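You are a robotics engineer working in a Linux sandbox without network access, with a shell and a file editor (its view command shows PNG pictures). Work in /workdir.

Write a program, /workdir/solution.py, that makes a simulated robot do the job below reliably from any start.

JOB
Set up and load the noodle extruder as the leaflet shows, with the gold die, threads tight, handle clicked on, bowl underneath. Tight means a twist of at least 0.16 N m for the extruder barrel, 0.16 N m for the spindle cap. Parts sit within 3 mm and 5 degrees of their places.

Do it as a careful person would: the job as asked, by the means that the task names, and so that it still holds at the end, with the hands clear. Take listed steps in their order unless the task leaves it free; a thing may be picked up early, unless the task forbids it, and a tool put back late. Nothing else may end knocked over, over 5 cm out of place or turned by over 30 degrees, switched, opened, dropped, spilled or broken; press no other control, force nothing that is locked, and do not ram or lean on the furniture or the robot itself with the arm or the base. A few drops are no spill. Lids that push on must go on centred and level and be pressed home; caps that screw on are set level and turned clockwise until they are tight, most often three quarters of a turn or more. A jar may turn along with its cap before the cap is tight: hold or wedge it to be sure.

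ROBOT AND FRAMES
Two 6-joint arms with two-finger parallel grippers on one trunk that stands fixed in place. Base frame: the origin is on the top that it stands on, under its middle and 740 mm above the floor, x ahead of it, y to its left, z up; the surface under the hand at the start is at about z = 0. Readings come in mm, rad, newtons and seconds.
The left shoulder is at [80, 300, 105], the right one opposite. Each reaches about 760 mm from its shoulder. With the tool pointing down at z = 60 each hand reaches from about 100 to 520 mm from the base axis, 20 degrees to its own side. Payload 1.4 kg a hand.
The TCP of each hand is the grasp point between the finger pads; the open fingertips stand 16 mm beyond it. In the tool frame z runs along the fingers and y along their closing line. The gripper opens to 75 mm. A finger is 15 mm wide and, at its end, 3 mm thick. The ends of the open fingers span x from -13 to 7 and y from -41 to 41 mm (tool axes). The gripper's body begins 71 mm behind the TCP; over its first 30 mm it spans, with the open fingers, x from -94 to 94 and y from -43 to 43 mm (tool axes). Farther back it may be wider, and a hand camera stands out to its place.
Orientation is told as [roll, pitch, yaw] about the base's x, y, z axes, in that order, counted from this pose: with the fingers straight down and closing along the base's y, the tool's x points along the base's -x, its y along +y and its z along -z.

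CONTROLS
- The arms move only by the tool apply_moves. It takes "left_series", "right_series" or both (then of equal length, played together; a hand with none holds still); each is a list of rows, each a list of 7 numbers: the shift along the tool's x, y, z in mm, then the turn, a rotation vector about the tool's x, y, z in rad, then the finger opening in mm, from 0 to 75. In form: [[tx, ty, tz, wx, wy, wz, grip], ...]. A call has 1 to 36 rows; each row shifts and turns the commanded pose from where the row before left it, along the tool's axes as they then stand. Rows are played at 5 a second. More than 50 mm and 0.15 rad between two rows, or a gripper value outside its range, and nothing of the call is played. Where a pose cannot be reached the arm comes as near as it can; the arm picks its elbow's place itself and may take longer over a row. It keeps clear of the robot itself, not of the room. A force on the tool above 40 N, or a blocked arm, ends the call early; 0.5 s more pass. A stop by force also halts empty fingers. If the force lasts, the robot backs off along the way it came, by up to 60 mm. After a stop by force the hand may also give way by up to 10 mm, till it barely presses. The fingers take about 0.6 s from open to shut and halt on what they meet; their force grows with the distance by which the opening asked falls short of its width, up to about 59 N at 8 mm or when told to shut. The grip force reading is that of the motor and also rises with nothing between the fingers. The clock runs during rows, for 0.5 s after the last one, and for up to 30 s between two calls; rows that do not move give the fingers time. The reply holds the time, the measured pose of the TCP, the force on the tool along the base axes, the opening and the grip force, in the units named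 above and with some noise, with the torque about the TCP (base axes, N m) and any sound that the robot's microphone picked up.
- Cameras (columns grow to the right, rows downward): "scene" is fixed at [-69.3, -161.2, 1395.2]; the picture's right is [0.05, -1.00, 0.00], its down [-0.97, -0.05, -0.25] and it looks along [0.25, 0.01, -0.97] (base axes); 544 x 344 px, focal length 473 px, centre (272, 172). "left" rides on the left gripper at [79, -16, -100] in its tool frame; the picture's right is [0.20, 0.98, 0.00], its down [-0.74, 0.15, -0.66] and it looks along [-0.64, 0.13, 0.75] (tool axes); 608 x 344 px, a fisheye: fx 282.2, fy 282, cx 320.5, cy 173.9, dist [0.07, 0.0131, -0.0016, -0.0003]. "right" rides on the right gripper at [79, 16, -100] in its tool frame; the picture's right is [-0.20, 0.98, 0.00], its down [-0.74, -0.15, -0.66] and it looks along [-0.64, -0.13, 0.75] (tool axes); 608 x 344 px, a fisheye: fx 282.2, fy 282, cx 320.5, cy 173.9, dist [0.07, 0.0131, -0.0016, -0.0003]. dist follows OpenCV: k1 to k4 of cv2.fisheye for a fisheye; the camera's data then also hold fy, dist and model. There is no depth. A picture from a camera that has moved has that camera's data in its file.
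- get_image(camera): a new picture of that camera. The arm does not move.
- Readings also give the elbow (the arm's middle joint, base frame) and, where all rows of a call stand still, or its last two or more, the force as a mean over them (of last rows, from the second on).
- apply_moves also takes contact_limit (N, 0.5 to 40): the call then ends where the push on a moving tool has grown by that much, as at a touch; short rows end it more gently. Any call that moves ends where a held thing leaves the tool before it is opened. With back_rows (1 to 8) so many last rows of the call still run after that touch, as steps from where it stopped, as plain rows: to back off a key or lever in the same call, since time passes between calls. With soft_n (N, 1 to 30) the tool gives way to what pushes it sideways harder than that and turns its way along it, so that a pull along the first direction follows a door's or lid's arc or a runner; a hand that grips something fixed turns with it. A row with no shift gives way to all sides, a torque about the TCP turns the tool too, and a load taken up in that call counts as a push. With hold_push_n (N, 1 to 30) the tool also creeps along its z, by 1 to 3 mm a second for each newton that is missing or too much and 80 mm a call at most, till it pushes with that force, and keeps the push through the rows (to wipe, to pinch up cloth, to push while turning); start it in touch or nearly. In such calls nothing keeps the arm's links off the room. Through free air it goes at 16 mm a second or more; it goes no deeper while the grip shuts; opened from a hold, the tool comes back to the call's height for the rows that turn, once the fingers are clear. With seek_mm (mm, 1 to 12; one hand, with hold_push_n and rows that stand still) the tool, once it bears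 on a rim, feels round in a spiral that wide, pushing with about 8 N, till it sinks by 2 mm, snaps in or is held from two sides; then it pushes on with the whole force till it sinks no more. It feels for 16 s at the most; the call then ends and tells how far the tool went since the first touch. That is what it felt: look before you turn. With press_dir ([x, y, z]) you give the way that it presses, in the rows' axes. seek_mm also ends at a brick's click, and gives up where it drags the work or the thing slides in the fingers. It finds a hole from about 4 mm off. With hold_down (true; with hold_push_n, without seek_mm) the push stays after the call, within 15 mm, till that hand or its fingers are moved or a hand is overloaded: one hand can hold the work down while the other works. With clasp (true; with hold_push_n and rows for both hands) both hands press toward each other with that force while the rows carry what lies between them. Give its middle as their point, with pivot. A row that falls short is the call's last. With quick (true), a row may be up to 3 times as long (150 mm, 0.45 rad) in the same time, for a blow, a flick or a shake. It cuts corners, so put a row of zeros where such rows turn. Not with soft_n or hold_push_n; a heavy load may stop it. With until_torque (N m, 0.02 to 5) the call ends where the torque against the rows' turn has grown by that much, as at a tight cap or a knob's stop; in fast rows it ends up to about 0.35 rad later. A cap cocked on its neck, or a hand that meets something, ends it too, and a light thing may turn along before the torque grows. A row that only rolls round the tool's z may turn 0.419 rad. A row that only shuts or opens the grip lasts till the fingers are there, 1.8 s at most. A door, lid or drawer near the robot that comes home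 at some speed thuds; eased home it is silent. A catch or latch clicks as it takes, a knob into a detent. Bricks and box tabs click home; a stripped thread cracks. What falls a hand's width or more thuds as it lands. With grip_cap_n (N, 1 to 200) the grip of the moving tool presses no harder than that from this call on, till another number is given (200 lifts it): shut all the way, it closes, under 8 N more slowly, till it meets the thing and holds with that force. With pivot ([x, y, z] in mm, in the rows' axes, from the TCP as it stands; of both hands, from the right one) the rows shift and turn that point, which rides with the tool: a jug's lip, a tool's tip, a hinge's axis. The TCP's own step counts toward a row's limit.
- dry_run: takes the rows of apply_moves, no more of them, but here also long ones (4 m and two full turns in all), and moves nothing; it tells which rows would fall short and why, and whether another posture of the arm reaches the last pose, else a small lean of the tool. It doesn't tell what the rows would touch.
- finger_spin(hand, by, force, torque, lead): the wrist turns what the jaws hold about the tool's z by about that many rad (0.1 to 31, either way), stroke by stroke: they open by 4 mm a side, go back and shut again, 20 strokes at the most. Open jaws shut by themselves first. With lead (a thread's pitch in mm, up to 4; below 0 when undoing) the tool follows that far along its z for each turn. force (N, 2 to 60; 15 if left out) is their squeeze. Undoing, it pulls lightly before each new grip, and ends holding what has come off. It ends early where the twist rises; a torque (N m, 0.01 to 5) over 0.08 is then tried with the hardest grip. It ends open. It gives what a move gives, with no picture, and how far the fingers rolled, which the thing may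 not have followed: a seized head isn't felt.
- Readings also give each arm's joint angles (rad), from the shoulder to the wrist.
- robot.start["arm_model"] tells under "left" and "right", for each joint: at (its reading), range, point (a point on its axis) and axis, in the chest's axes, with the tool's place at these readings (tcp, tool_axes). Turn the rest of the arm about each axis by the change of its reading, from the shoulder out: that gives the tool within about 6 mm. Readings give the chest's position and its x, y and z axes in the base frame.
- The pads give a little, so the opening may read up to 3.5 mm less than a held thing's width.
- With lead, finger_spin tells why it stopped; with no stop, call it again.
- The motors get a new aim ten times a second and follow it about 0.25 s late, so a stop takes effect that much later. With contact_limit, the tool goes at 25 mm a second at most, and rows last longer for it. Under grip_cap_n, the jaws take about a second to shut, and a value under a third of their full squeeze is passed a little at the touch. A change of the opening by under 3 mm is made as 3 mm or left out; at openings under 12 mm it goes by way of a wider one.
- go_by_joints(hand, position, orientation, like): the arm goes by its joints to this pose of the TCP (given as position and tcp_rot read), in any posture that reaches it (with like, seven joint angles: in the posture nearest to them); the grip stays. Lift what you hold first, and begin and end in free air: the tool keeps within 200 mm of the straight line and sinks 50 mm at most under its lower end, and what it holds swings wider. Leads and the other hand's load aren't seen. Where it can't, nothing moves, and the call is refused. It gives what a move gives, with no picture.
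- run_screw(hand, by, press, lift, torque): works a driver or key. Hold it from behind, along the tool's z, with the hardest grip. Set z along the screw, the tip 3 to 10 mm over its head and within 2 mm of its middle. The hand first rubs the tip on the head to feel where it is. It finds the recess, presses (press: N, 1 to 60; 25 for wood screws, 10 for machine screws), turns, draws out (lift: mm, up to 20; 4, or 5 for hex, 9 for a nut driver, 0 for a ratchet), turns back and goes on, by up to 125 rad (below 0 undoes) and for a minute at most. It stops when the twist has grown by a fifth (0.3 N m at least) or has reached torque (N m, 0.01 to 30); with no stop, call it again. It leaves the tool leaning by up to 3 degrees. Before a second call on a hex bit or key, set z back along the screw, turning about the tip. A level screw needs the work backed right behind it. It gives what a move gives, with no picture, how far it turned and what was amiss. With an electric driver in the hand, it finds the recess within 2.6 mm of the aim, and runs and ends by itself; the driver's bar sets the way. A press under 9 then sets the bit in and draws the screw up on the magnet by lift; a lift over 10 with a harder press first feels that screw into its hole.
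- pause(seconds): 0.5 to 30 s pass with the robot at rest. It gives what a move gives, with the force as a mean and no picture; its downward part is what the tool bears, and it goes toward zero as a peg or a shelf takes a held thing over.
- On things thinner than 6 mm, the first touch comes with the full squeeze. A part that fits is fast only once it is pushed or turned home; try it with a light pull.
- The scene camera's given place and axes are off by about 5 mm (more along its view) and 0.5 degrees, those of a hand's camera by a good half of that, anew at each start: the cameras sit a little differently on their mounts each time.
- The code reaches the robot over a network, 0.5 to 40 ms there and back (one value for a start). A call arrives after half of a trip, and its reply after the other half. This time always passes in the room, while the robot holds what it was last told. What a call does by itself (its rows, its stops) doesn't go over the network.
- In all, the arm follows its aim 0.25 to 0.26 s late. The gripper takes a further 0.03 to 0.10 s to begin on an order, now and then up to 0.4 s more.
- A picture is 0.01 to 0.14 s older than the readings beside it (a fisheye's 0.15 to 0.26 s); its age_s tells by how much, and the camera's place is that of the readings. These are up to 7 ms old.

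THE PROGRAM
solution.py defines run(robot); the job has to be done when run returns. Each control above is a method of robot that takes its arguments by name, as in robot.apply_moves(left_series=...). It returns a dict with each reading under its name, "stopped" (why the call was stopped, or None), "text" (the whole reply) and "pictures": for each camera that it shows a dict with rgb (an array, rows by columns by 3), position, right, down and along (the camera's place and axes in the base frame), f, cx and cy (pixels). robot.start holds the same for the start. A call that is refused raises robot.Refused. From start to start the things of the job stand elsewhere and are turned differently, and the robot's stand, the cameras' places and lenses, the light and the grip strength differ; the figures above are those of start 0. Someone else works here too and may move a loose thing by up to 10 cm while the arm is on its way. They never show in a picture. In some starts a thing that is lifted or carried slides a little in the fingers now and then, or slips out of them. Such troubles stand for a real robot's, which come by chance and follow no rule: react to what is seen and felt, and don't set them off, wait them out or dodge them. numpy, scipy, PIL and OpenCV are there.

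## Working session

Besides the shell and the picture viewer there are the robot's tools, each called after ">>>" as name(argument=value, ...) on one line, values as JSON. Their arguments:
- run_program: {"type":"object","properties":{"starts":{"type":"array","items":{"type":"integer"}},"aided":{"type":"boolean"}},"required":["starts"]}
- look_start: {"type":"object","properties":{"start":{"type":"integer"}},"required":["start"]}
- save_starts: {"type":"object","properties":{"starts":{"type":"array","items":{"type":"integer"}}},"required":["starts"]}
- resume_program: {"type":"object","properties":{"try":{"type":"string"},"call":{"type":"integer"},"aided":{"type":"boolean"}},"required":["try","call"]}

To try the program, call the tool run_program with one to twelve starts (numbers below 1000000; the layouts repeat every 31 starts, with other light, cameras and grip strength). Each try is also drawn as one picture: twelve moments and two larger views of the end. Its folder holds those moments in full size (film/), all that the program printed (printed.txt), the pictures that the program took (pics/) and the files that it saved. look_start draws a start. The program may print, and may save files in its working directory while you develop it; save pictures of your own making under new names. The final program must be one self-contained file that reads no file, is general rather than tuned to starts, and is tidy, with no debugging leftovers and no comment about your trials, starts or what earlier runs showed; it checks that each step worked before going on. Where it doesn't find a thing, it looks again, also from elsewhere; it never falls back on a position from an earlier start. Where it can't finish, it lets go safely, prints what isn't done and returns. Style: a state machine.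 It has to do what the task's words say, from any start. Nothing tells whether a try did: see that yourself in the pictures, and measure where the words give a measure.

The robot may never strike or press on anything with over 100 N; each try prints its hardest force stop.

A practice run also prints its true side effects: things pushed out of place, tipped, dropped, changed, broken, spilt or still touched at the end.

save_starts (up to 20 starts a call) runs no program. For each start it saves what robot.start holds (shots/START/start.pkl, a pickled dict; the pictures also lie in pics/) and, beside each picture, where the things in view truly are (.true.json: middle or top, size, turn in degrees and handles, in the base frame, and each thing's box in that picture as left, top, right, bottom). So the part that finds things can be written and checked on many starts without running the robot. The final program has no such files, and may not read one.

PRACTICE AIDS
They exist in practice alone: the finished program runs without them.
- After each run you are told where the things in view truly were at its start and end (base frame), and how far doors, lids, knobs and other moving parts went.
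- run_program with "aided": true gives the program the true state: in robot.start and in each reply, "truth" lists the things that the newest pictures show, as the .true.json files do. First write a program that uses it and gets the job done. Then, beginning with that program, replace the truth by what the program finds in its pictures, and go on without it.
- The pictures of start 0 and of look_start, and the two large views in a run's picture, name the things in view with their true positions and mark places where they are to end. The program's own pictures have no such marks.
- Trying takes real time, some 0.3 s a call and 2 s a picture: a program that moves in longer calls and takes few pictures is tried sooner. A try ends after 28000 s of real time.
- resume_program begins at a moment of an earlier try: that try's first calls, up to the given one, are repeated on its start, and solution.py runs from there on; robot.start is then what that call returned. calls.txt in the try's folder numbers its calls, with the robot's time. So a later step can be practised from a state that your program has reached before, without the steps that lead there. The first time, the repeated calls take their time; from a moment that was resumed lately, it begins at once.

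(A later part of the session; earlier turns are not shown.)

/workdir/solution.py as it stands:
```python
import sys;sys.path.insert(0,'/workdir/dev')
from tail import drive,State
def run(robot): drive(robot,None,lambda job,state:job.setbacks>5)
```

```bash
cd /workdir; cat src/80_job.py
```

```text
# --------------------------------------------------------- the state machine

PITCH = 3.0   # of both threads
TWIST = 0.25  # N m at which a stroke ends; well over the 0.16 asked for


class Job:
    """Each state is the method of its name, and returns the next state."""
    PATIENCE = 12  # setbacks in one step

    def __init__(self, robot):
        self.robot, self.cell = robot, Cell(robot)
        self.planner, self.stand = Planner(self.cell), self.cell.stand
        self.steps, self.arm = make_steps(), self.cell.arms[0]
        self.views = [arm.view(robot.start) for arm in self.cell.arms]
        self.surveyed, self.setbacks = False, 0
        self.fastened = 0   # how often the present part has been screwed or pressed
        self.tight = False  # whether that ended in a high twist or a click
        self.place, self.way = None, 0  # the held part's pose at the release, in the stand's frame, and its way in

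    def advance(self, state):
        try:
            return getattr(self, state.name.lower())()
        except (Setback, self.robot.Refused) as trouble:
            print(f"{state.name}: {trouble}")
            return State.END if state is State.FINISH else State.RECOVER

    @property
    def step(self):
        return self.steps[0]

    @property
    def part(self):
        return self.cell.parts[self.step.name]

    @property
    def helper(self):
        return self.cell.partner(self.arm)

    @property
    def mounted(self):
        """The present part as a shape of the stand, if it is on it."""
        last = self.stand.shapes[-1]
        return last if isinstance(last, Part) and last.name == self.step.name else None

    def resume(self):
        """The state that suits what is known."""
        if not self.steps:
            return State.FINISH
        if not self.surveyed:
            return State.SURVEY
        if self.stand.pose is None:
            return State.FIND
        if self.arm.load is not None:
            return State.CARRY
        if self.mounted:
            return State.CHECK
        return State.FIND if self.part.pose is None else State.PICK

    # ---- finding things

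    def survey(self):
        """Looks at the whole table from above, calibrates the arms by that, and finds the things."""
        cell, views, self.views = self.cell, self.views, []
        for arm in cell.arms:
            arm.take_over()
            for angles in SURVEY * arm.mirror + cell.random.uniform(-3, 3, SURVEY.shape) * DEG * (self.setbacks > 0):
                arm.travel([angles])
                views.append(arm.look())
            arm.travel([PARK * arm.mirror])
        points, seen = calibrate(views, [arm.model for arm in cell.arms])
        for arm in cell.arms:
            learn_table_tint(arm.model, views)
        cell.fixtures = find_leaflet(points[seen > 2], cell.random)
        if identify([self.stand], views, WORKSPACE, cell.things(self.stand)):
            raise Setback("the stand was not found")
        cell.table = self.stand.pose[2, 3]
        identify([part for part in cell.parts.values() if part is not self.stand], views, WORKSPACE, cell.things())
        self.planner.spots, self.surveyed = bare_spots(views, cell.table), True
        cell.confirm(self.stand, cell.look_at(cell.arms, self.stand.middle + 40 * Z, 300, 50))
        return self.resume()

    def find(self):
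        """Looks for the stand or the part around its last place, then all over the table."""
        cell, views = self.cell, []
        part = self.stand if self.stand.pose is None else self.part
        idle = [arm for arm in cell.arms if arm.load is None]
        for arm in idle:
            cell.park(arm)
        if part in cell.whereabouts:
            centre = cell.whereabouts[part][:3, 3] * [1, 1, 0] + 20 * Z
            for _ in range(4):
                views += cell.look_at(idle, centre, 290, 55, [view.eye for view in views])
            identify([part], views, np.clip(centre[:2] + [[-150], [150]], *WORKSPACE), cell.things(part))
        if part.pose is None:
            for arm in idle:
                cell.park(arm)
            views += [view for arm in idle for view in cell.sweep(arm)]
            if identify([part], views, WORKSPACE, cell.things(part)):
                raise Setback(f"the {part.name} was not found")
        return self.resume()

    # ---- holding and moving a part

    def pick(self):
        cell, step, part = self.cell, self.step, self.part
        self.arm, hold, relayed = self.planner.pick(step)
        arm, planned = self.arm, part.pose
        cell.park(self.helper)
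        arm.open(step.opening)
        cell.go(arm, arm.model.joints(backed_off(planned @ hold, 65)))
        for distance in (25, 0):
            cell.confirm(part, [arm.look()])
            off = misfit(part.pose, planned, part.middle)
            if norm(off[:3]) > 10 or norm(off[3:]) > 12 * DEG:
                raise Setback(f"the {part.name} lies differently")
            arm.settle(backed_off(part.pose @ hold, distance), 1.2 + distance / 15, step=7)
        arm.shut(step.force)
        if not step.fits(arm.width):
            raise Setback(f"the fingers did not close on the {part.name}")
        arm.load, arm.hold, arm.sounds = part, inverse(hold), ""
        self.fastened, self.tight = 0, False
        arm.glide(shift((6 if self.under_the_plate() else 45) * Z) @ arm.goal, 6)
        self.measure_load(arm.look())
        return State.SET_DOWN if relayed else State.CARRY

    def under_the_plate(self):
        return self.step.sideways and Box([-125, -90, 0], [125, 90, 75]).distance(
            apply(inverse(self.stand.pose), self.arm.carried.middle)) < 0

    def measure_load(self, view):
        """Finds how the part sits in the fingers, in which it may have shifted or swung."""
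        arm, fits = self.arm, []
        wobbles = spin(self.cell.random.normal(0, 5 * DEG, (20, 3)))
        swings = turn(Y, np.array([-12, 12, -24, 24, -36, 36, -50, 50, -70, 70]) * DEG)
        for changes, spread, doubt in ((np.eye(4)[None], (4, 6), 0), (wobbles, (4, 8), 0.04), (swings, (6, 10), 0.1)):
            starts = [[arm.carried.at(pose)] for pose in view.tool @ about(5 * Z, changes) @ arm.hold]
            (support,), (held,) = best_fit(starts, [spread], [view], [0], self.cell.things())
            fits.append((support - doubt, held))
            if support > 0.6:
                break
        merit, held = max(fits, key=first)
        if merit < 0.3 or not self.step.fits(arm.width):
            raise Setback(f"the {held.name} cannot be made out in the fingers")
        arm.hold = inverse(view.tool) @ held.pose

    def lower(self, tool, depth, guided):
        """Lowers the hand from the tool pose, till the depth is reached or it bears on something; returns the depth.

        Over the first `guided` mm, where nothing can be in the way, the hand is steered back to its line.
        """
        arm, aim = self.arm, 0.0
        while True:
            reached = (tool[:3, 3] - arm.tool[:3, 3])[2]
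            if reached > depth - 0.7 or aim > reached + 9 or arm.force[2] > 22:
                return reached
            if reached < guided and aim:
                arm.correct(shift(-aim * Z) @ tool)
            aim += 2 if reached < guided + 6 or reached > depth - 8 else 5
            arm.follow([shift(-aim * Z) @ tool], still=0)

    def let_go(self, opening):
        """Opens the fingers and draws them back; straight up at first, if they are boxed in."""
        arm = self.arm
        arm.open(opening)
        arm.load = None
        if arm.width < opening - 5:
            arm.open(max(0, arm.width - 3))
            arm.glide(shift(15 * Z) @ arm.goal, 5)
        arm.glide(backed_off(arm.goal, 45), 5)

    def set_down(self):
        """Leaves the held part on a bare place of the table, to be taken anew."""
        arm, part = self.arm, self.part
        self.cell.park(self.helper)
        above = shift(35 * Z) @ self.planner.set_down(self.step, arm)
        self.cell.go(arm, arm.model.joints(above))
        arm.settle(shift(-20 * Z) @ above, 2)
        self.lower(arm.goal, 25, 8)
        arm.relax()
        part.pose = arm.carried.pose
        self.let_go(self.step.opening)
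        self.setbacks += 1
        return self.resume() if self.setbacks < self.PATIENCE else State.FINISH

    def carry(self):
        """Brings the part to just over its entry, while the other hand's camera watches."""
        cell, step, arm = self.cell, self.step, self.arm
        cost, tools = self.planner.on_stand(step, arm, inverse(arm.hold)[None])
        self.way, _, index = np.unravel_index(cost.argmin(), cost.shape)
        there = self.under_the_plate()
        if there:
            index = norm(rotvec(inverse(arm.tool) @ tools[0])).argmin()
        elif cost.min() > 200:
            return State.SET_DOWN
        self.place = step.places[index]
        cell.confirm(self.stand, self.watch(), arm.carried)
        if not there:
            cell.go(arm, arm.model.joints(self.way_in()[0]))
            self.gauge()
            for pose in self.way_in():
                arm.settle(pose, 2, step=6)
        return State.SEAT

    def way_in(self):
        return self.step.ways_in(self.stand.pose, self.stand.pose @ self.place @ inverse(self.arm.hold))[self.way]

    def watch(self, *unlike):
        """A view of the entry by the other hand, from where it is not in the way."""
        arm, poses = self.arm, self.way_in()[::-1]
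        future = arm.model.joints(np.array([*poses, backed_off(poses[0], 45)]))
        target = apply(self.stand.pose, (self.step.entry + 12) * Z)
        return self.cell.look_at([self.helper], target, 190, 25, unlike, [*future[joint_room(future) > -1], arm.q])

    def gauge(self):
        """Measures the held part against the stand, from its own hand's camera and from two places of the other's."""
        arm, side = self.arm, self.helper.look()
        others = [side] if side.shows(arm.carried.middle[None]).all() and norm(side.eye - arm.carried.middle) < 400 else self.watch()
        others += self.watch(*[view.eye for view in others] * 2)
        own = arm.look()
        self.measure_load(own)
        (support, _), (stand, held) = best_fit([[copy(self.stand), arm.carried]], [(5, 3), (0.3, 1.5)], others, [3, 3],
                                               [arm.hand, *self.cell.things(self.stand)])
        if support < 0.42:
            raise Setback("the stand does not match the pictures")
        self.stand.pose = self.fit_closely(stand, held, [own, *others], [arm.hand])
        arm.hold = inverse(own.tool) @ held.pose

    def fit_closely(self, stand, part, views, blockers):
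        """Refines the part together with the top of the assembly, where it goes; returns the stand's pose."""
        high = [shape.corners[:, 2].max() > self.step.entry - 12.5 for shape in stand.shapes]
        top, rest = (replace(stand, shapes=[shape for shape, up in zip(stand.shapes, high) if up == wanted])
                     for wanted in (True, False))
        fit_edges([top, part], [(1, 0.1), (2, 4)], views, [0] + [1] * (len(views) - 1), (3, 2.5, 2, 1.5, 1.5),
                  blockers + [rest] * bool(rest.shapes))
        return top.pose

    def seat(self):
        """Lines the part up, lowers it into its place and lets go."""
        step, arm = self.step, self.arm
        for _ in range(3):
            self.gauge()
            over, foot = self.way_in()[-1], arm.hold[:3, 3]
            miss = norm((apply(over, foot) - apply(arm.tool, foot))[:2])
            arm.settle(over, 0.6, foot, 4)
            if miss < 3:
                break
        if step.sideways:
            arm.settle(shift(-3 * Z) @ over, 0.6, foot, 2)
        else:
            self.insert(over)
        self.mount(self.place)
        if step.fastening is State.PRESS:
            self.push_home(22)
        self.let_go(step.parting)
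        return State.CHECK

    def insert(self, over):
        step = self.step
        depth = step.entry + 7 - step.release
        reached = self.lower(over, depth + 3 * (step.fastening is not State.CHECK), 6)
        if reached < 10:
            self.rub(over, 10)
            reached = self.lower(over, depth, -np.inf)
        if reached < 10:
            raise Setback(f"the {step.name} does not go in")
        self.arm.relax()

    def mount(self, place):
        """Notes the part as one with the stand."""
        self.stand.shapes.append(self.part.at(place))
        self.part.pose = self.arm.load = None

    def rub(self, over, inside):
        """Rubs the part lightly to and fro on the rim that it bears on, till it sinks in."""
        arm, rows = self.arm, np.arange(1, 37)
        ahead = unit(over[:3, 2] * [1, 1, 0])
        advance, swing = np.interp(rows, [0, 24, 36], [-5, 6, 0]), np.interp(rows, [0, 24, 36], [5, 5, 0])
        offsets = np.outer(advance, ahead) + np.outer(swing * np.sin(rows * np.pi / 3), np.cross(Z, ahead))
        for chunk in np.split(offsets, 12):
            arm.follow(shift(chunk - 15 * Z) @ over, -2 * Z, still=0)
            if (over[:3, 3] - arm.tool[:3, 3])[2] > inside + 0.5:
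                return

    # ---- fastening and checking

    def screw(self):
        """Turns the part clockwise, stroke by stroke, till the fingers slip at well over the twist asked for."""
        cell, step = self.cell, self.step
        self.arm, grip, angles = self.planner.stroke(step)
        arm, origin = self.arm, self.stand.pose
        circle = origin @ shift((step.release - 2) * Z) @ turn(Z, angles) @ grip
        cell.park(self.helper)
        arm.open()
        cell.go(arm, arm.model.joints(backed_off(circle[0], 40)))
        self.fastened, self.tight, snug = self.fastened + 1, False, False
        for stroke in range(12):
            cell.confirm(self.stand, [arm.look()])
            tools = shift(apply(self.stand.pose, step.entry * Z) - apply(origin, step.entry * Z)) @ circle
            arm.settle(tools[0], 1.2)
            arm.shut(max(20, 3 * stroke))
            if not step.fits(arm.width):
                raise Setback(f"the fingers did not close on the {step.name}")
            if snug:
                turned, self.tight = self.tighten(tools)
                snug = turned < len(tools)
            else:
                turned = self.twist(tools)
                snug = turned < len(tools)
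            self.mounted.pose[2, 3] = max(step.seat, self.mounted.pose[2, 3] - PITCH * turned * 5 / 360)
            arm.open()
            if self.tight:
                self.let_go(OPEN)
                return State.CHECK
            arm.follow([*tools[turned - 1:0:-2], tools[0]])
        raise Setback(f"the {step.name} does not get tight")

    def tighten(self, tools):
        """Turns on in small steps till the twist is high; returns how many poses were passed, and whether it is."""
        arm, readings = self.arm, [0, 0]
        for count, (a, b) in enumerate(zip(tools, tools[1:9]), 2):
            for pose in line(a, b, 15):
                arm.follow([pose], still=0)
                readings.append(arm.torque[2])
                if min(readings[-2:]) > 0.3 or min(readings[-4:]) > TWIST:
                    return count, True
        return count, False

    def twist(self, tools):
        """Follows the stroke till the twist rises; returns how many of its poses were passed."""
        try:
            self.arm.follow(tools[1:], until_torque=TWIST)
        except Setback as stop:
            if "torque" not in str(stop):
                raise
            return max(1, norm(rotvec(inverse(self.arm.tool) @ tools)).argmin())
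        return len(tools)

    def push_home(self, most):
        """Pushes down harder and harder, till the click is heard or the fingers slide; returns the force."""
        arm, pose = self.arm, self.arm.tool
        for force in range(4, most + 1, 3):
            arm.follow([pose], -force * Z)
            self.tight = "snap" in arm.sounds or "click" in arm.sounds
            if self.tight or norm(arm.tool[:3, 3] - pose[:3, 3]) > 5 + force / 4:
                break
        arm.follow([pose], -force / 2 * Z)
        arm.relax()
        return force

    def press(self):
        """Presses the handle home with the tips of the shut fingers."""
        cell, step = self.cell, self.step
        self.arm, tool = self.planner.poke(step, self.stand.pose @ self.mounted.pose)
        arm, origin = self.arm, self.stand.pose
        cell.park(self.helper)
        arm.shut(20)
        cell.go(arm, arm.model.joints(shift(35 * Z) @ tool))
        cell.confirm(self.stand, [arm.look()])
        above = shift(apply(self.stand.pose, step.entry * Z) - apply(origin, step.entry * Z) + 7 * Z) @ tool
        arm.settle(above, 1, 16 * Z)
        self.fastened += 1
        arm.sounds = ""
        if self.lower(above, 14, 5) < 11 and self.push_home(34) > 30 and self.fastened > 1:
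            self.tight = True
        self.let_go(0)
        arm.open()
        return State.CHECK

    def check(self):
        """Measures how the part sits on the assembly, and goes on to fasten it, to the next step, or to mend it."""
        cell, step, part, stand = self.cell, self.step, self.part, self.stand
        loose = step.fastening is not State.CHECK and not self.tight
        target, views = apply(stand.pose, (step.entry + 10) * Z), []
        for _ in range(2):
            for arm, elevation in ((self.arm, 50), (self.helper, 25)):
                views += cell.look_at([arm], target, 190, elevation, [view.eye for view in views])
            cell.confirm(stand, views)
            support, offset = self.measure_mounted(views)
            aside, height = norm(apply(offset, part.centre * Z)[:2]), offset[2, 3]
            right = (support > 0.35 and aside < step.play and tilt_of(offset) < 4 * DEG
                     and height < (step.release if loose else step.seat) + 3)
            if right:
                break
        stand.shapes.pop()
        if support < 0.35:
            cell.lose(part, stand.pose)
            raise Setback(f"the {step.name} is not on the stand")
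        if not right and not self.fastened:
            part.pose = stand.pose @ offset
            raise Setback(f"the {step.name} does not sit right")
        level = np.clip(height, step.seat, step.release) if loose else step.seat
        self.mount(shift(level * Z) @ turn(Z, heading_of(offset[:3, 0])))
        if loose or not right:
            return step.fastening if self.fastened < 4 else State.FINISH
        self.steps.pop(0)
        self.setbacks = 0
        return self.resume()

    def measure_mounted(self, views):
        """How well the part just mounted matches the views, and its pose in the stand's frame."""
        step, stand, expected = self.step, self.stand, self.mounted.pose
        beneath = replace(stand, shapes=stand.shapes[:-1])
        spun = shift(-expected[:3, 3]) @ expected
        level = [expected, *shift(np.outer([step.seat, step.seat + 6], Z)) @ spun]
        cocked = shift(step.entry * Z) @ SPINS[::6] @ turn(Y, 14 * DEG) @ inverse(SPINS[::6]) @ spun
        for starts in (level, [*level, *cocked]):
            options = [[copy(beneath), self.part.at(stand.pose @ start)] for start in starts]
            (_, support), (fitted, part) = best_fit(options, [(3, 2), (4, 6)], views, [0] + [2] * (len(views) - 1),
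                                                    self.cell.things(stand))
            if support > 0.5:
                break
        stand.pose = self.fit_closely(fitted, part, views, [])
        return support, inverse(stand.pose) @ part.pose

    # ---- trouble and the end

    def recover(self):
        """Takes stock of what the hand holds, and gets it clear of the things."""
        arm, cell = self.arm, self.cell
        self.setbacks += 1
        if self.setbacks >= self.PATIENCE:
            return State.FINISH
        if not self.surveyed:
            return State.SURVEY
        arm.drift = np.zeros(6)
        arm.relax()
        if arm.load is not None and not self.step.fits(arm.width):
            dropped = arm.carried
            if self.stand.pose is not None and norm((dropped.middle - self.stand.middle)[:2]) < 15:
                self.mount(self.step.places[0])
            else:
                cell.lose(arm.load, dropped.pose)
                arm.load = None
        close = self.stand.pose is not None and cell.gaps(arm, arm.q[None], arm.width)[0, :2].min() < 20
        if arm.load is None and close:
            self.let_go(min(OPEN, max(arm.opening, arm.width + 14)))
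        elif close and not self.under_the_plate():
            arm.glide(shift(45 * Z) @ arm.goal, 6)
        return self.resume()

    def finish(self):
        """Tells what is not done, puts down what is held, and takes the hands away."""
        for step in self.steps:
            print(f"not done: {step.name}")
        if self.arm.load is not None:
            try:
                self.set_down()
            except Setback:
                self.lower(self.arm.tool, self.arm.tool[2, 3], 0)
                self.arm.relax()
                self.let_go(self.step.opening)
        for arm in self.cell.arms if self.surveyed else ():
            self.cell.park(arm)
        return State.END


def run(robot):
    job, state = Job(robot), State.SURVEY
    while state is not State.END:
        state = job.advance(state)
```

```bash
cd /workdir; cat src/55_vision.py src/30_kinematics.py
```

```text
# ---------------------------------------------------- finding and measuring

# Mean and spread of the tints, taken against that of the table in the same camera.
COLOURS = {"table": ((-0.01, 0, -0.1), (0.03, 0.03, 0.4)), "mat": ((-0.12, 0.32, -0.35), (0.08, 0.1, 0.4)),
           "wood": ((0.21, -0.22, -0.05), (0.04, 0.05, 0.25)), "shaded wood": ((0.3, -0.38, -0.5), (0.06, 0.09, 0.3)),
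           "brown": ((0.37, -0.16, -0.55), (0.08, 0.07, 0.35)), "gold": ((0.42, -0.8, -0.95), (0.12, 0.25, 0.4)),
           "pale gold": ((0.29, -0.53, -0.55), (0.05, 0.07, 0.35)),
           "dough": ((0.16, -0.13, -0.15), (0.03, 0.04, 0.25)), "white": ((0.09, 0.04, 0.05), (0.025, 0.03, 0.2)),
           "steel": ((0.1, 0.01, -0.5), (0.04, 0.06, 0.5)), "red": ((0.8, -0.08, -0.7), (0.2, 0.12, 0.4))}
WORKSPACE = np.array([[0, -620], [530, 720]])
BOARD = 8.0
TRUNK = fixture("trunk", [Lathe([(0, 0), (65, 0), (65, 10), (20, 10), (20, 300)])] + [
    shape for y in (-300, 300) for shape in (Box([20, y - 105, 0], [105, y + 105, 10]),
                                             Lathe([(0, 0), (50, 0), (50, 150), (0, 150)], at=(60, y, 0)))])


def learn_table_tint(model, views):
    ground = np.mgrid[150:450:10, 0:600:10, 0:1].reshape(3, -1).T * [1, model.side, 1]
    tints = np.vstack([v.sample(v.tint, ground[v.shows(ground)]) for v in views if v.model is model])
    model.table_tint = np.median(tints[(tints[:, 0] < -0.01) & (np.abs(tints[:, 1] + 0.05) < 0.15)], 0)


def colour_share(view, points, colours):
    """How likely the picture has one of the colours at each point."""
    tint = view.sample(view.tint, points) - view.model.table_tint
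    odds = {name: (1 + norm((tint - mean) / spread) ** 2 / 6) ** -4.5 / np.prod(spread) ** 0.7
            for name, (mean, spread) in COLOURS.items()}
    return sum(odds[name] for name in colours) / sum(odds.values())


def visible_edges(view, part, blockers, spacing):
    """Edge points of the part that the view shows, their pixels and their normals in the picture."""
    points, along = part.edges(view.eye, spacing * norm(part.middle - view.eye) / view.focal[0])
    seen = np.flatnonzero(view.shows(points, blockers))
    seen = seen[np.unique(view.project(points[seen]) // (0.6 * spacing) @ [1, 1000], return_index=True)[1]]
    points, pixels = points[seen], view.project(points[seen])
    return points, pixels, unit(view.project(points + 0.1 * along[seen]) - pixels) @ [[0, 1], [-1, 0]]


def nearest_edges(view, pixels, normals, reach):
    """How far along each normal the likeliest edge lies, and how clear it is (0 to 1)."""
    steps = np.arange(-int(2 * reach) - 3, int(2 * reach) + 4) / 2
    beside = np.array([-1.5, 0, 1.5])[:, None] * (normals @ [[0, 1], [-1, 0]])[:, None, None]
    grid = pixels[:, None, None] + steps[:, None, None] * normals[:, None, None] + beside
    colour = cv2.remap(view.lab, grid.astype(np.float32).reshape(len(pixels), -1, 2), None, cv2.INTER_CUBIC,
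                       borderMode=cv2.BORDER_REPLICATE).reshape(len(pixels), len(steps), 3, 3)
    slope = norm((colour[:, 2:] - colour[:, :-2]).mean(2))
    crossing = norm(colour[:, 2:-2, 0] - colour[:, 2:-2, 2]) / 3
    before, here, after, steps = slope[:, :-2], slope[:, 1:-1], slope[:, 2:], steps[2:-2]
    clear = np.maximum(here - crossing, 0) * ((here >= before) & (here > after))
    best = np.arange(len(pixels)), (clear / (clear + 4) * np.exp(-0.5 * (steps / (0.6 * reach)) ** 2)).argmax(1)
    fraction = 0.25 * (before - after)[best] / np.minimum((before - 2 * here + after)[best], -1e-6)
    return steps[best[1]] + np.clip(fraction, -0.25, 0.25), clear[best] ** 2 / (clear[best] ** 2 + 6)


def misfit(pose, prior, point):
    """The shift of the point and the turn that lead from the prior to the pose."""
    change = pose @ inverse(prior)
    return np.r_[apply(change, point) - point, rotvec(change)]


def fit_edges(parts, spreads, views, slacks, reaches, blockers=()):
    """Moves the parts, and the views within their slack, till their edges match the pictures.

    A spread is (mm, degrees), a slack is in mm. Returns for each part the share
    of its edge points that found an edge, and the number of these points.
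    """
    starts = [part.pose for part in parts] + [view.tool for view in views]
    pivots = [part.middle for part in parts] + [view.eye for view in views]
    spreads = list(spreads) + [(slack + 1e-3, slack / 4 + 1e-3) for slack in slacks]
    prior = (np.repeat(np.array(spreads) * [1, DEG], 3, 1).ravel()) ** -2.0
    poses = list(starts)
    for reach in reaches:
        normal = np.diag(prior)
        gradient = -prior * np.concatenate([misfit(*each) for each in zip(poses, starts, pivots)])
        centres = [apply(pose @ inverse(start), pivot) for pose, start, pivot in zip(poses, starts, pivots)]
        hits, counts = np.zeros(len(parts)), np.zeros(len(parts))
        for (i, part), (j, view) in itertools.product(enumerate(parts), enumerate(views, len(parts))):
            others = [other for other in parts if other is not part] + list(blockers)
            points, pixels, normals = visible_edges(view, part, others, 3 if reach < 4 else 4)
            if len(points) < 4:
                continue
            offset, clear = nearest_edges(view, pixels, normals, reach)
            rate = np.stack([((view.project(points + 0.1 * axis) - pixels) * normals).sum(1) * 10
                             for axis in np.eye(3)], 1)
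            slope = np.c_[rate, np.cross(points - centres[i], rate), -rate, -np.cross(points - centres[j], rate)]
            weight = clear / (1 + (offset / (0.3 * reach)) ** 2) / max(1, reach / 2) ** 2
            index = np.r_[6 * i:6 * i + 6, 6 * j:6 * j + 6]
            normal[np.ix_(index, index)] += slope.T @ (slope * weight[:, None])
            gradient[index] += slope.T @ (weight * offset)
            hits[i] += (clear * np.exp(-(offset / 1.1) ** 2)).sum()
            counts[i] += len(points)
        steps = np.linalg.solve(normal, gradient).reshape(-1, 6)
        poses = [shift(step[:3]) @ about(centre, spin(step[3:])) @ pose
                 for step, centre, pose in zip(steps, centres, poses)]
        for part, pose in zip(parts, poses):
            part.pose = pose
        for view, pose in zip(views, poses[len(parts):]):
            view.place(pose)
    return hits / (counts + 10), counts


def best_fit(options, spreads, views, slacks, blockers):
    """Fits each list of parts; returns supports and parts of the one whose last part fits best, and moves the views."""
    tries = []
    for parts in options:
        own = [copy(view) for view in views]
        tries.append((fit_edges(parts, spreads, own, slacks, (10, 8, 6, 5, 4, 3, 2, 2), blockers)[0], parts, own))
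    supports, parts, moved = max(tries, key=lambda each: each[0][-1])
    for view, other in zip(views, moved):
        view.place(other.tool)
    return supports, parts


def best_views(views, point, count, blockers=()):
    """The nearest views that show the surroundings of the point."""
    around = point + np.vstack([np.eye(3), -np.eye(3)]) * 15
    worth = np.array([view.shows(around, blockers).mean() / norm(point - view.eye) for view in views])
    return [views[i] for i in np.argsort(-worth)[:count] if worth[i] > max(0.3 * worth.max(), 5e-4)]


def resting_poses(part, tilts, headings=18):
    """Ways for the part to lie on a level top at z = 0, with its middle over the origin."""
    poses = []
    for tilt in tilts:
        lying = turn(Y, tilt * DEG) @ shift(-part.centre * Z)
        lying = shift(-part.at(lying).corners[:, 2].min() * Z) @ lying
        count = headings + 6 if not part.round else 1 if tilt % 180 == 0 else 6 if tilt < 30 else headings
        poses.extend(turn(Z, np.arange(count) * 2 * np.pi / count) @ lying)
    return np.array(poses)


def ground_grid(region, step):
    x, y = (np.arange(low, high, step) for low, high in region.T)
    return np.stack(np.meshgrid(x, y, [0.0], indexing="ij"), -1)[:, :, 0]


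def colour_votes(views, masks, points, colours):
    """For each point, the weight of the views that show one of the colours there, and that of all."""
    share, seen = np.zeros((2,) + points.shape[:-1])
    for view, mask in zip(views, masks):
        weight = view.sample(mask, points) * (300 / norm(points - view.eye)) ** 2
        share[weight > 0] += weight[weight > 0] * colour_share(view, points[weight > 0], colours)
        seen += weight
    return share, seen


def coloured_spots(part, views, masks, region, blockers):
    """Free places where the views agree on a patch of the colour and size of one on the part."""
    ground, spots = ground_grid(region, 7), []
    free = np.all([other.distance(ground + 18 * Z) > 10 for other in blockers], 0)
    for colours, centre, radius in [(part.colours, part.centre, part.radius)] + part.marks:
        heights = apply(resting_poses(part, part.rests), centre * Z[None])[:, 0, 2]
        contrast = np.zeros(ground.shape[:2])
        for height in {round(h / 12) * 12 for h in heights}:
            share, seen = colour_votes(views, masks, ground + (height + BOARD / 2) * Z, colours)
            inner, outer = (ndimage.gaussian_filter(share, s * radius / 7)
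                            / (ndimage.gaussian_filter(seen, s * radius / 7) + 0.3) for s in (0.5, 1.6))
            contrast = np.maximum(contrast, free * (inner - 0.8 * outer))
        peaks = (contrast == ndimage.maximum_filter(contrast, 5)) & (contrast > max(0.04, 0.15 * contrast.max()))
        spots.extend(ground[peaks][np.argsort(-contrast[peaks])[:5]])
    return spots


def line_up(part, pose, views, stride, blur):
    """Shifts the pose to where its edges line up best with the pictures; returns a score too."""
    span = np.arange(-4, 5) * stride
    offsets = np.array(list(itertools.product(span, span, (-BOARD / 2, BOARD / 2) if blur < 3 else (0,))))
    score, total = np.zeros(len(offsets)), 5
    for view in views:
        points, _, normals = visible_edges(view, part.at(pose), (), 7)
        score += (view.sample(view.grain(blur), points + offsets[:, None]) @ (normals @ [1, -1j]) ** 2).real
        total += len(points)
    return score.max() / total, shift(offsets[score.argmax()]) @ pose


def rough_poses(part, spot, views, breadth):
    """The likeliest ways for the part to rest near the spot, with their scores."""
    extent = min(120, max(norm(shape.corners - part.centre * Z).max() for shape in part.shapes))
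    coarse = []
    for tilt in part.rests:
        tried = [line_up(part, pose, views, extent / 8, 3 if extent < 45 else 5)
                 for pose in shift(spot + BOARD / 2 * Z) @ resting_poses(part, [tilt], 9 + 9 * breadth)]
        coarse += sorted(tried, key=first)[-breadth * max(2, 6 // len(part.rests)):]
    return [max((line_up(part, about(part.at(pose).middle, turn(Z, angle * DEG)) @ pose, views, 1 + extent / 40, 2)
                 for angle in (-7, -3.5, 0, 3.5, 7)), key=first) for _, pose in coarse]


def colour_match(part, views):
    inside = apply(part.pose, part.centre * Z + part.radius * 0.6 * np.vstack([np.eye(3), -np.eye(3)]) * [1, 1, 0.3])
    shares = np.concatenate([colour_share(view, inside[view.shows(inside)], part.colours) for view in views])
    return shares.sum() / (len(shares) + 1)


def search(part, views, masks, region, blockers, breadth):
    """Fitted guesses at the part's pose within the region, as (merit, part), the best first."""
    guesses, found = [], []
    for spot in coloured_spots(part, views, masks, region, blockers):
        near = best_views(views, spot + 25 * Z, 3 + breadth, blockers)
        guesses += [(score * (0.25 + colour_match(part.at(pose), near)), part.at(pose))
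                    for score, pose in rough_poses(part, spot, near, breadth)
                    if near and not any(map(part.at(pose).overlaps, blockers))]
    for _, guess in sorted(guesses, key=first, reverse=True)[:8 * breadth]:
        near = [copy(view) for view in best_views(views, guess.middle, 6, blockers)]
        if near:
            support = fit_edges([guess], [(8, 12)], near, [1.0] * len(near), (8, 6, 5, 4, 3, 2.5, 2, 2), blockers)[0][0]
            found.append((support * min(1, 0.4 + 1.5 * colour_match(guess, near)), guess))
    return sorted(found, key=first, reverse=True)


def identify(parts, views, region, blockers):
    """Finds the parts in the views, no two at one place; returns those that were not found.

    A second pass is broader and less strict, and also allows for parts that have toppled.
    """
    missing, blockers = list(parts), [*blockers, TRUNK]
    for least, breadth in ((0.52, 1), (0.4, 3)):
        masks = [view.past(blockers) for view in views if missing]
        guesses = [(merit, part, guess) for part in missing for merit, guess in search(
            replace(part, rests=part.rests + (breadth > 1) * part.falls), views, masks, region, blockers, breadth)]
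        for merit, part, guess in sorted(guesses, key=first, reverse=True):
            if part in missing and merit > least and not any(map(guess.overlaps, blockers)):
                part.pose = guess.pose
                missing.remove(part)
                blockers.append(part)
    return missing


def find_leaflet(points, random):
    """The slab under the slanted sheet of feature points behind the parts, if there is one."""
    points = points[((points > [300, -600, 40]) & (points < [750, 600, 400])).all(1)]
    if len(points) < 30:
        return []
    a, b, c = points[random.integers(len(points), size=(3, 200))]
    normals = unit(np.cross(b - a, c - a))
    inliers = (np.abs(((points[:, None] - a) * normals).sum(-1)) < 3) & (norm(normals) > 0.5)
    sheet = points[inliers[:, inliers.sum(0).argmax()]]
    normal = np.linalg.svd(sheet - sheet.mean(0), full_matrices=False)[2][2]
    normal = normal * -np.sign(normal[0])
    pose = shift(sheet.mean(0))
    pose[:3, :3] = np.c_[unit(np.cross(Z, normal)), unit(np.cross(normal, np.cross(Z, normal))), normal]
    low, high = np.percentile(apply(inverse(pose), sheet), (0.5, 99.5), axis=0)
    return [fixture("leaflet", [Box([low[0] - 30, low[1] - 100, -60], [high[0] + 30, high[1] + 30, 2])], pose)]


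def bare_spots(views, height):
    """Points of the table (at z = 0) with nothing but table or mat around them."""
    ground = ground_grid(np.array([[70, -390], [500, 660]]), 10)
    share, seen = colour_votes(views, [view.free for view in views], ground + height * Z, ("table", "mat"))
    bare = ndimage.gaussian_filter(share, 1) > 0.5 * ndimage.gaussian_filter(seen, 1) + 0.1
    return ground[ndimage.distance_transform_edt(np.pad(bare, 1))[1:-1, 1:-1] > 5.5]
# ---------------------------------------------------------------- kinematics

SIDES = {"left": 1.0, "right": -1.0}
DOWN = turn(Y, np.pi)
TOOL = DOWN @ shift([44, 0, 166.3])
LOWEST = np.array([-2.58, -1.536, 0.5, -1.536, -1.536, -2.059])
HIGHEST = np.array([2.58, 2.059, 3.054, 1.536, 1.536, 2.059])
STIFFNESS = np.array([80, 80, 80, 10, 10, 10.0])  # N m / rad
JOINT_AXES = np.array([Z, Y, Y, Y, X, Z])
# Balls that cover the links: the joint that carries each, its place in that joint's frame, and its radius.
LINK_BALLS = np.array([(1, 0, 0, 105, 40), (1, 0, 0, 185, 40), (2, 0, 0, 0, 50), (2, 49, 0, 25, 50), (2, 98, 0, 45, 45),
                       (2, 147, 0, 55, 42), (2, 196, 0, 60, 38), (3, 0, 0, 0, 42), (3, 28, 0, -42, 28),
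                       (3, 70, 0, -74, 41), (4, 0, 0, 0, 36)])


def link_frames(side, q):
    """The frames of the six joints and of the tool, stacked along axis -3."""
    offsets = [[60, 300 * side, 105], [20, 0, 0], [0, 0, 264], [245, 0, 60], [0, 0, -74], [0, 0, 0]]
    steps = shift(offsets) @ turn(JOINT_AXES, q - np.array([0, 0, 90, 90, 0, 0]) * DEG)
    frames = list(itertools.accumulate(np.moveaxis(steps, -3, 0), np.matmul))
    return np.stack(frames + [frames[-1] @ TOOL], -3)


def forward(side, q):
    return link_frames(side, q)[..., -1, :, :]


def backward(side, pose):
    """The joint angles for a tool pose; NaN where it is too far away."""
    hand = pose @ inverse(TOOL)
    wrist = hand[..., :3, 3] - [60, 300 * side, 105]
    yaw = heading_of(wrist)
    local = turn(Z, -yaw) @ hand
    pitch = np.arctan2(local[..., 0, 2], local[..., 2, 2])
    sway = -np.arcsin(np.clip(local[..., 1, 2], -1, 1))
    roll = np.arctan2(local[..., 1, 0], local[..., 1, 1])
    out = norm(wrist[..., :2]) - 20 + 74 * np.sin(pitch)
    up = wrist[..., 2] + 74 * np.cos(pitch)
    forearm = np.hypot(245, 60)
    with np.errstate(invalid="ignore"):
        bend = np.arccos((out ** 2 + up ** 2 - 264 ** 2 - forearm ** 2) / (2 * 264 * forearm))
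    lift = np.arctan2(out, up) - np.arctan2(forearm * np.sin(bend), 264 + forearm * np.cos(bend))
    elbow = bend + np.arctan2(60, 245)
    return np.stack([yaw, lift, elbow, (pitch - lift - elbow) % (2 * np.pi) - np.pi, sway, roll], -1)


def joint_room(q):
    """How far the joints are from their nearest limit."""
    return np.nan_to_num(np.minimum(q - LOWEST, HIGHEST - q).min(-1), nan=-1)


def joint_axes(frames):
    """Directions of the joints' axes, and a point on each."""
    return (frames[..., :6, :3, :3] @ JOINT_AXES[..., None])[..., 0], frames[..., :6, :3, 3]


def joint_torques(frames, point, force):
    """The torques (N m) that a force at a point puts on the joints."""
    axes, origins = joint_axes(frames)
    return (np.cross(point[..., None, :] - origins, np.asarray(force)[..., None, :]) * axes).sum(-1) / 1000


def gravity_torques(frames):
    origins = np.moveaxis(frames[..., :3, 3], -2, 0)
    hand = origins[6] + frames[..., 6, :3, :3] @ np.array([-30, 0, -90])
    masses = [(1.4, (origins[1] + origins[2]) / 2), (1.0, (origins[2] + origins[3]) / 2),
              (0.45, (origins[3] + origins[4]) / 2), (0.35, origins[4]), (0.8, hand)]
    return sum(joint_torques(frames, centre, -9.81 * mass * Z) * (np.arange(6) <= link)
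               for link, (mass, centre) in enumerate(masses, 1))


def camera_mount(side):
    """The hand camera's nominal pose in the tool frame."""
    right, along = np.array([0.2025 * side, 0.9793, 0]), np.array([-0.643, 0.1335 * side, 0.7541])
    mount = shift([79, -16 * side, -100.2])
    mount[:3, :3] = Rotation.from_matrix(np.c_[right, np.cross(along, right), along]).as_matrix()
    return mount


def hand_balls(side, opening):
    """Balls (x, y, z, radius) in the tool frame that cover the gripper."""
    finger = np.array([(4, 1.5, 14, 2), (-3, 1.5, 14, 2), (3, 2.5, 7, 3), (-8, 2.5, 7, 3), (2, 3, 0, 4),
                       (-14, 3, 0, 4), (1, 4, -8, 5), (-20, 4, -8, 5), (0, 6, -17, 7), (-28, 5, -17, 6),
                       (-1, 8, -27, 8), (-37, 7, -27, 7), (-4, 11, -38, 11), (-30, 11, -40, 11),
                       (-55, 11, -46, 11), (-85, 12, -55, 13), (-5, 12, -54, 13)]) + [0, opening / 2, 0, 0]
    body = [(x, y, -82, 15) for x in (-82, -44, -6) for y in (-30, 0, 30)]
    body += [(-44, 0, z, 31) for z in (-105, -135, -165)]
    body += [(88, -18 * side, -110, 22), (45, -9 * side, -120, 14), (10, 0, -122, 14)]
    return np.vstack([finger, finger * [1, -1, 1, 1], body])


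def hand_solids(opening, margin):
    """Convex pieces in the tool frame that hide things from the hand's camera."""
    tip = [(6.6, 0, 16), (6.6, 2.8, 16), (-4, 0, 16), (-4, 2.8, 16)]
    waist = [(6.6, 0, -11), (6.6, 7.3, -11), (-28, 0, -11), (-28, 7.3, -11)]
    root = [(6.6, 0, -48), (6.6, 23, -48), (-60, 0, -48), (-60, 23, -48)]
    slide = [(x, y, z) for x in (6.6, -97) for y in (0, 24) for z in (-48, -72)]
    pieces = [np.array(piece) + [0, opening / 2, 0] for piece in (tip + waist, waist + root, slide)]
    body = list(itertools.product((-94, 12), (-43, 43), (-101, -69)))
    return [Convex(piece * [1, s, 1], margin) for piece in pieces for s in (1, -1)] + [Convex(body, margin)]


def joint_distance(a, b):
    """Roughly how far the hand moves between two sets of joint angles."""
    return norm((a - b) * [400, 350, 350, 260, 230, 220])
```

```bash
cd /workdir; cat dev/tail.py dev/go.sh dev/log.sh dev/ed.py; ls runs | tail -30; free -m
```

```text
"""Development wrapper: logs, keeps views and job states."""
import sys,os,time,pickle,glob,traceback,io
os.environ['OMP_NUM_THREADS']=os.environ['OPENBLAS_NUM_THREADS']='1'
sys.path.insert(0,'/workdir/dev')
import lib
from lib import *
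cv2.setNumThreads(1);np.set_printoptions(precision=2,suppress=True,linewidth=200)
NAMES={'stand':'noodle extruder stand','gold die':'round hole die','slotted die':'slotted die','barrel':'extruder barrel','dough':'buckwheat dough roll','piston':'extruder piston','cap':'spindle cap','handle':'spindle handle','bowl':'blue noodle bowl'}
SPY=None
def the_spy(): return SPY
class Spy:
    def __init__(s,r): s.r=r;s.start=r.start;s.Refused=r.Refused;s.n=0;s.truth={};s.t=0;s.fmax=0
    def __reduce__(s): return the_spy,()
    def call(s,name,k):
        s.n+=1;r=getattr(s.r,name)(**k);s.t=r.get('time',s.t)
        for t in r.get('truth') or []:
            old=s.truth.get(t['name'])
            if old and t['centre'][2]>0 and t['name'] not in s.own and norm(np.array(old['centre'])-t['centre'])>3: log('  TRUTH moved',t['name'],old['centre'],'->',t['centre'],old.get('yaw'),t.get('yaw'))
            s.truth[t['name']]=t
        s.grip=(r.get('left_grip_force'),r.get('right_grip_force'))
        if r.get('stopped'): log('  STOP',r['stopped'],r['left_torque'],r['right_torque'])
        if 'heard' in r['text']: log('  heard',r['text'].partition('heard')[2].partition('\n')[0])
        return r
    own=()
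    def get_image(s,**k): return s.call('get_image',k)
    def apply_moves(s,**k): return s.call('apply_moves',k)
    def go_by_joints(s,**k): return s.call('go_by_joints',k)
def log(*a): print(f'[{SPY.n}]',*a,flush=True)
def slim(v):
    v=copy(v)
    for k in('lab','tint','free'): v.__dict__.pop(k,0)
    v.grains={};return v
def true_offset(name):
    a,b=SPY.truth.get(NAMES[name]),SPY.truth.get(NAMES['stand'])
    if not(a and b): return ''
    S=shift(b['centre'])@turn(Z,b['yaw']*DEG)@shift([0,5,-46.5]);return f"true c {apply(inverse(S),a['centre']).round(1)} tilt {a['tilt']}"
MID={'gold die':11,'barrel':39,'dough':31,'piston':12,'cap':46,'handle':11,'bowl':18.5}
def wrap(obj,name,after):
    f=getattr(obj,name)
    def g(*a,**k):
        r=f(*a,**k);after(r,*a,**k);return r
    setattr(obj,name,g)
COUNT=[0];FITS=[]
def keep(parts,views,blockers):
    COUNT[0]+=1;pickle.dump(([replace(p,shapes=list(p.shapes)) for p in parts],[slim(v) for v in views],blockers),open(f'fits/{COUNT[0]}.pkl','wb'));return COUNT[0]
def best_fit_logged(options,spreads,views,slacks,blockers,f=lib.best_fit):
    before=[p.pose for p in options[0]];r=f(options,spreads,views,slacks,blockers)
    log(f'  fit#{keep(r[1],views,blockers)} n{len(options)}',*(f'{p.name} {s:.2f} d{misfit(p.pose,b,p.middle)[:3].round(1)} r{norm(misfit(p.pose,b,p.middle)[3:])/DEG:.1f}' for s,p,b in zip(*r,before)));return r
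def on_close(r,job,stand,part,views,blockers):
    o=inverse(r)@part.pose
    log(f'  CLOSE#{keep([stand.at(r),part],views,blockers)} {part.name} c {apply(o,MID[part.name]*Z).round(1)} tilt {tilt_of(o)/DEG:.1f}',true_offset(part.name),'eyes',*[apply(inverse(r),v.eye).round().astype(int) for v in views])
def on_lower(r,job,tool,depth,guided=None):
    log(f'  lower {r:.1f}/{depth:.1f} off',misfit(job.arm.tool,tool,tool[:3,3])[:2].round(1),'F',job.arm.force)
def install():
    lib.best_fit=best_fit_logged;wrap(Job,'fit_closely',on_close);wrap(Job,'lower',on_lower)
    wrap(Job,'rub',lambda r,job,over,inside:log('  RUB',(over[:3,3]-job.arm.tool[:3,3]).round(1)))
    wrap(Arm,'open',lambda r,a,o=OPEN:abs(a.width-o)>3 and log('  OPEN',o,a.width))
    wrap(Arm,'shut',lambda r,a,f:log('  shut',a.name,a.width,SPY.grip))
    wrap(Arm,'settle',lambda r,a,pose,tolerance=1.2,point=(0,0,0),step=10:tolerance<1.3 and log('  settled',misfit(a.tool,pose,apply(pose,point))[:3].round(1)))
    wrap(lib,'identify',lambda r,parts,*a:log('  identify',{p.name:None if p.pose is None else p.middle.round().tolist() for p in parts}))
    wrap(Planner,'pick',lambda r,p,step:log('  plan',r[0].name,'lean',round(tilt_of(r[1]@DOWN)/DEG),'relay',r[2]))
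    wrap(Cell,'viewpoint',lambda r,*a,**k:np.isinf(r[0]) and log('  no viewpoint',a[1].name))
    wrap(Job,'twist',lambda r,job,tools:log('  twist',r,'/',len(tools),'T',job.arm.torque,'F',job.arm.force))
    fo=Arm.follow
    def follow(s,poses,push=(0,0,0),still=1,**k):
        fo(s,poses,push,still,**k)
        if sys._getframe(1).f_code.co_name=='tighten': print(s.torque[2],end=' ')
        if push[2]<-3: log('   push',push[2],'F',s.force,'off',(s.tool[:3,3]-poses[-1][:3,3]).round(1))
    Arm.follow=follow
def upgrade(job,robot):
    for k,v in dict(way=0).items(): job.__dict__.setdefault(k,v)
    for a in job.cell.arms:
        if not hasattr(a,'drift'):
            a.drift,a.friction,a.heading=np.zeros(6),np.array([.3,.3,.3,.4,.4,.4])*DEG,np.zeros(6)
            a.probe=[v for v in pickle.load(open(os.path.dirname(RESUME[0])+'/../survey_views.pkl','rb')) if v.model.side==a.side][0];a.probe.model=a.model
RESUME=[None]
def drive(robot,resume=None,until=None):
    global SPY
    sys.stdout=open('out.txt','w');SPY=Spy(robot);install();os.makedirs('fits',exist_ok=True);os.makedirs('jobs',exist_ok=True)
    if resume:
        RESUME[0]=resume
        job,state,SPY.n,SPY.truth=pickle.load(open(resume,'rb'));fresh={s.name:s for s in make_steps()};job.steps=[fresh[s.name] for s in job.steps];[job.cell.parts[k].__dict__.update({a:b for a,b in p.__dict__.items() if a!='pose'}) for k,p in make_parts().items() if k!='stand'];upgrade(job,robot)
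    else: job,state=Job(SPY),State.SURVEY
    t0=time.time();import cProfile;pr=cProfile.Profile();pr.enable()
    try:
        while state is not State.END:
            name=job.steps[0].name if job.steps else ''
            SPY.own=(NAMES.get(name),)
            log(f'== {state.name} {name} t={SPY.t:.0f} real={time.time()-t0:.0f} cpu={time.process_time():.0f}')
            if job.surveyed:
                if job.views: pickle.dump([slim(v) for v in job.views],open('survey_views.pkl','wb'));job.views=[]
                [setattr(a,'probe',slim(a.probe)) for a in job.cell.arms];pickle.dump((job,state,SPY.n,SPY.truth),open(f'jobs/{SPY.n}.pkl','wb'))
            if until and until(job,state): break
            state=job.advance(state)
    except Exception: traceback.print_exc(file=sys.stdout)
    pr.disable();pr.dump_stats('prof')
    log('END',[s.name for s in job.steps],f't={SPY.t:.0f} real={time.time()-t0:.0f}')
#!/bin/bash
# go.sh [jobfile|-] [until-expression]
cd /workdir; python3 build.py
R=None; [ -n "$1" ] && [ "$1" != - ] && R="'/workdir/runs/$1.pkl'"
cat > solution.py <<F
import sys;sys.path.insert(0,'/workdir/dev')
from tail import drive,State
def run(robot): drive(robot,$R,lambda job,state:${2:-job.setbacks>2})
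F
#!/bin/bash
# log.sh RUN : compact log
grep -vE "battery|exhaust|fit#|settled|push|twist|CLOSE|shut|lower|plan|identify|heard|STOP stopped in row [0-9]* \((left|right) hand\): the torque" /workdir/runs/$1/out.txt | sed -E 's/^(-?[0-9.]+ )+//' | cut -c1-130 | awk '/==/{printf "%s%s:%s ", $1,substr($3,1,3),substr($4,1,3);next}{print "\n" $0}' | grep -v '^$'
def sub(f,a,b):
    f='/workdir/src/'+f;t=open(f).read();assert t.count(a)==1,(f,a,t.count(a));open(f,'w').write(t.replace(a,b))

def between(f,a,b,new):
    f='/workdir/src/'+f;t=open(f).read();assert t.count(a)==1,(a,t.count(a));i=t.index(a);j=t.index(b,i+1) if b else len(t);open(f,'w').write(t[:i]+new+t[j:])
028_start40
028_start41
028_start42
029_start33
029_start38
029_start42
029_start43
029_start44
029_start45
030_start33
030_start38
031_start33
032_start33
033_start33
034_start33
035_start46
035_start53
035_start57
035_start61
037_start53
038_start53
039_start53
040_start62
040_start63
040_start64
040_start65
040_start66
040_start67
040_start68
040_start69
               total        used        free      shared  buff/cache   available
Mem:            3984         364        3465          13         395        3620
Swap:              0           0           0
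```

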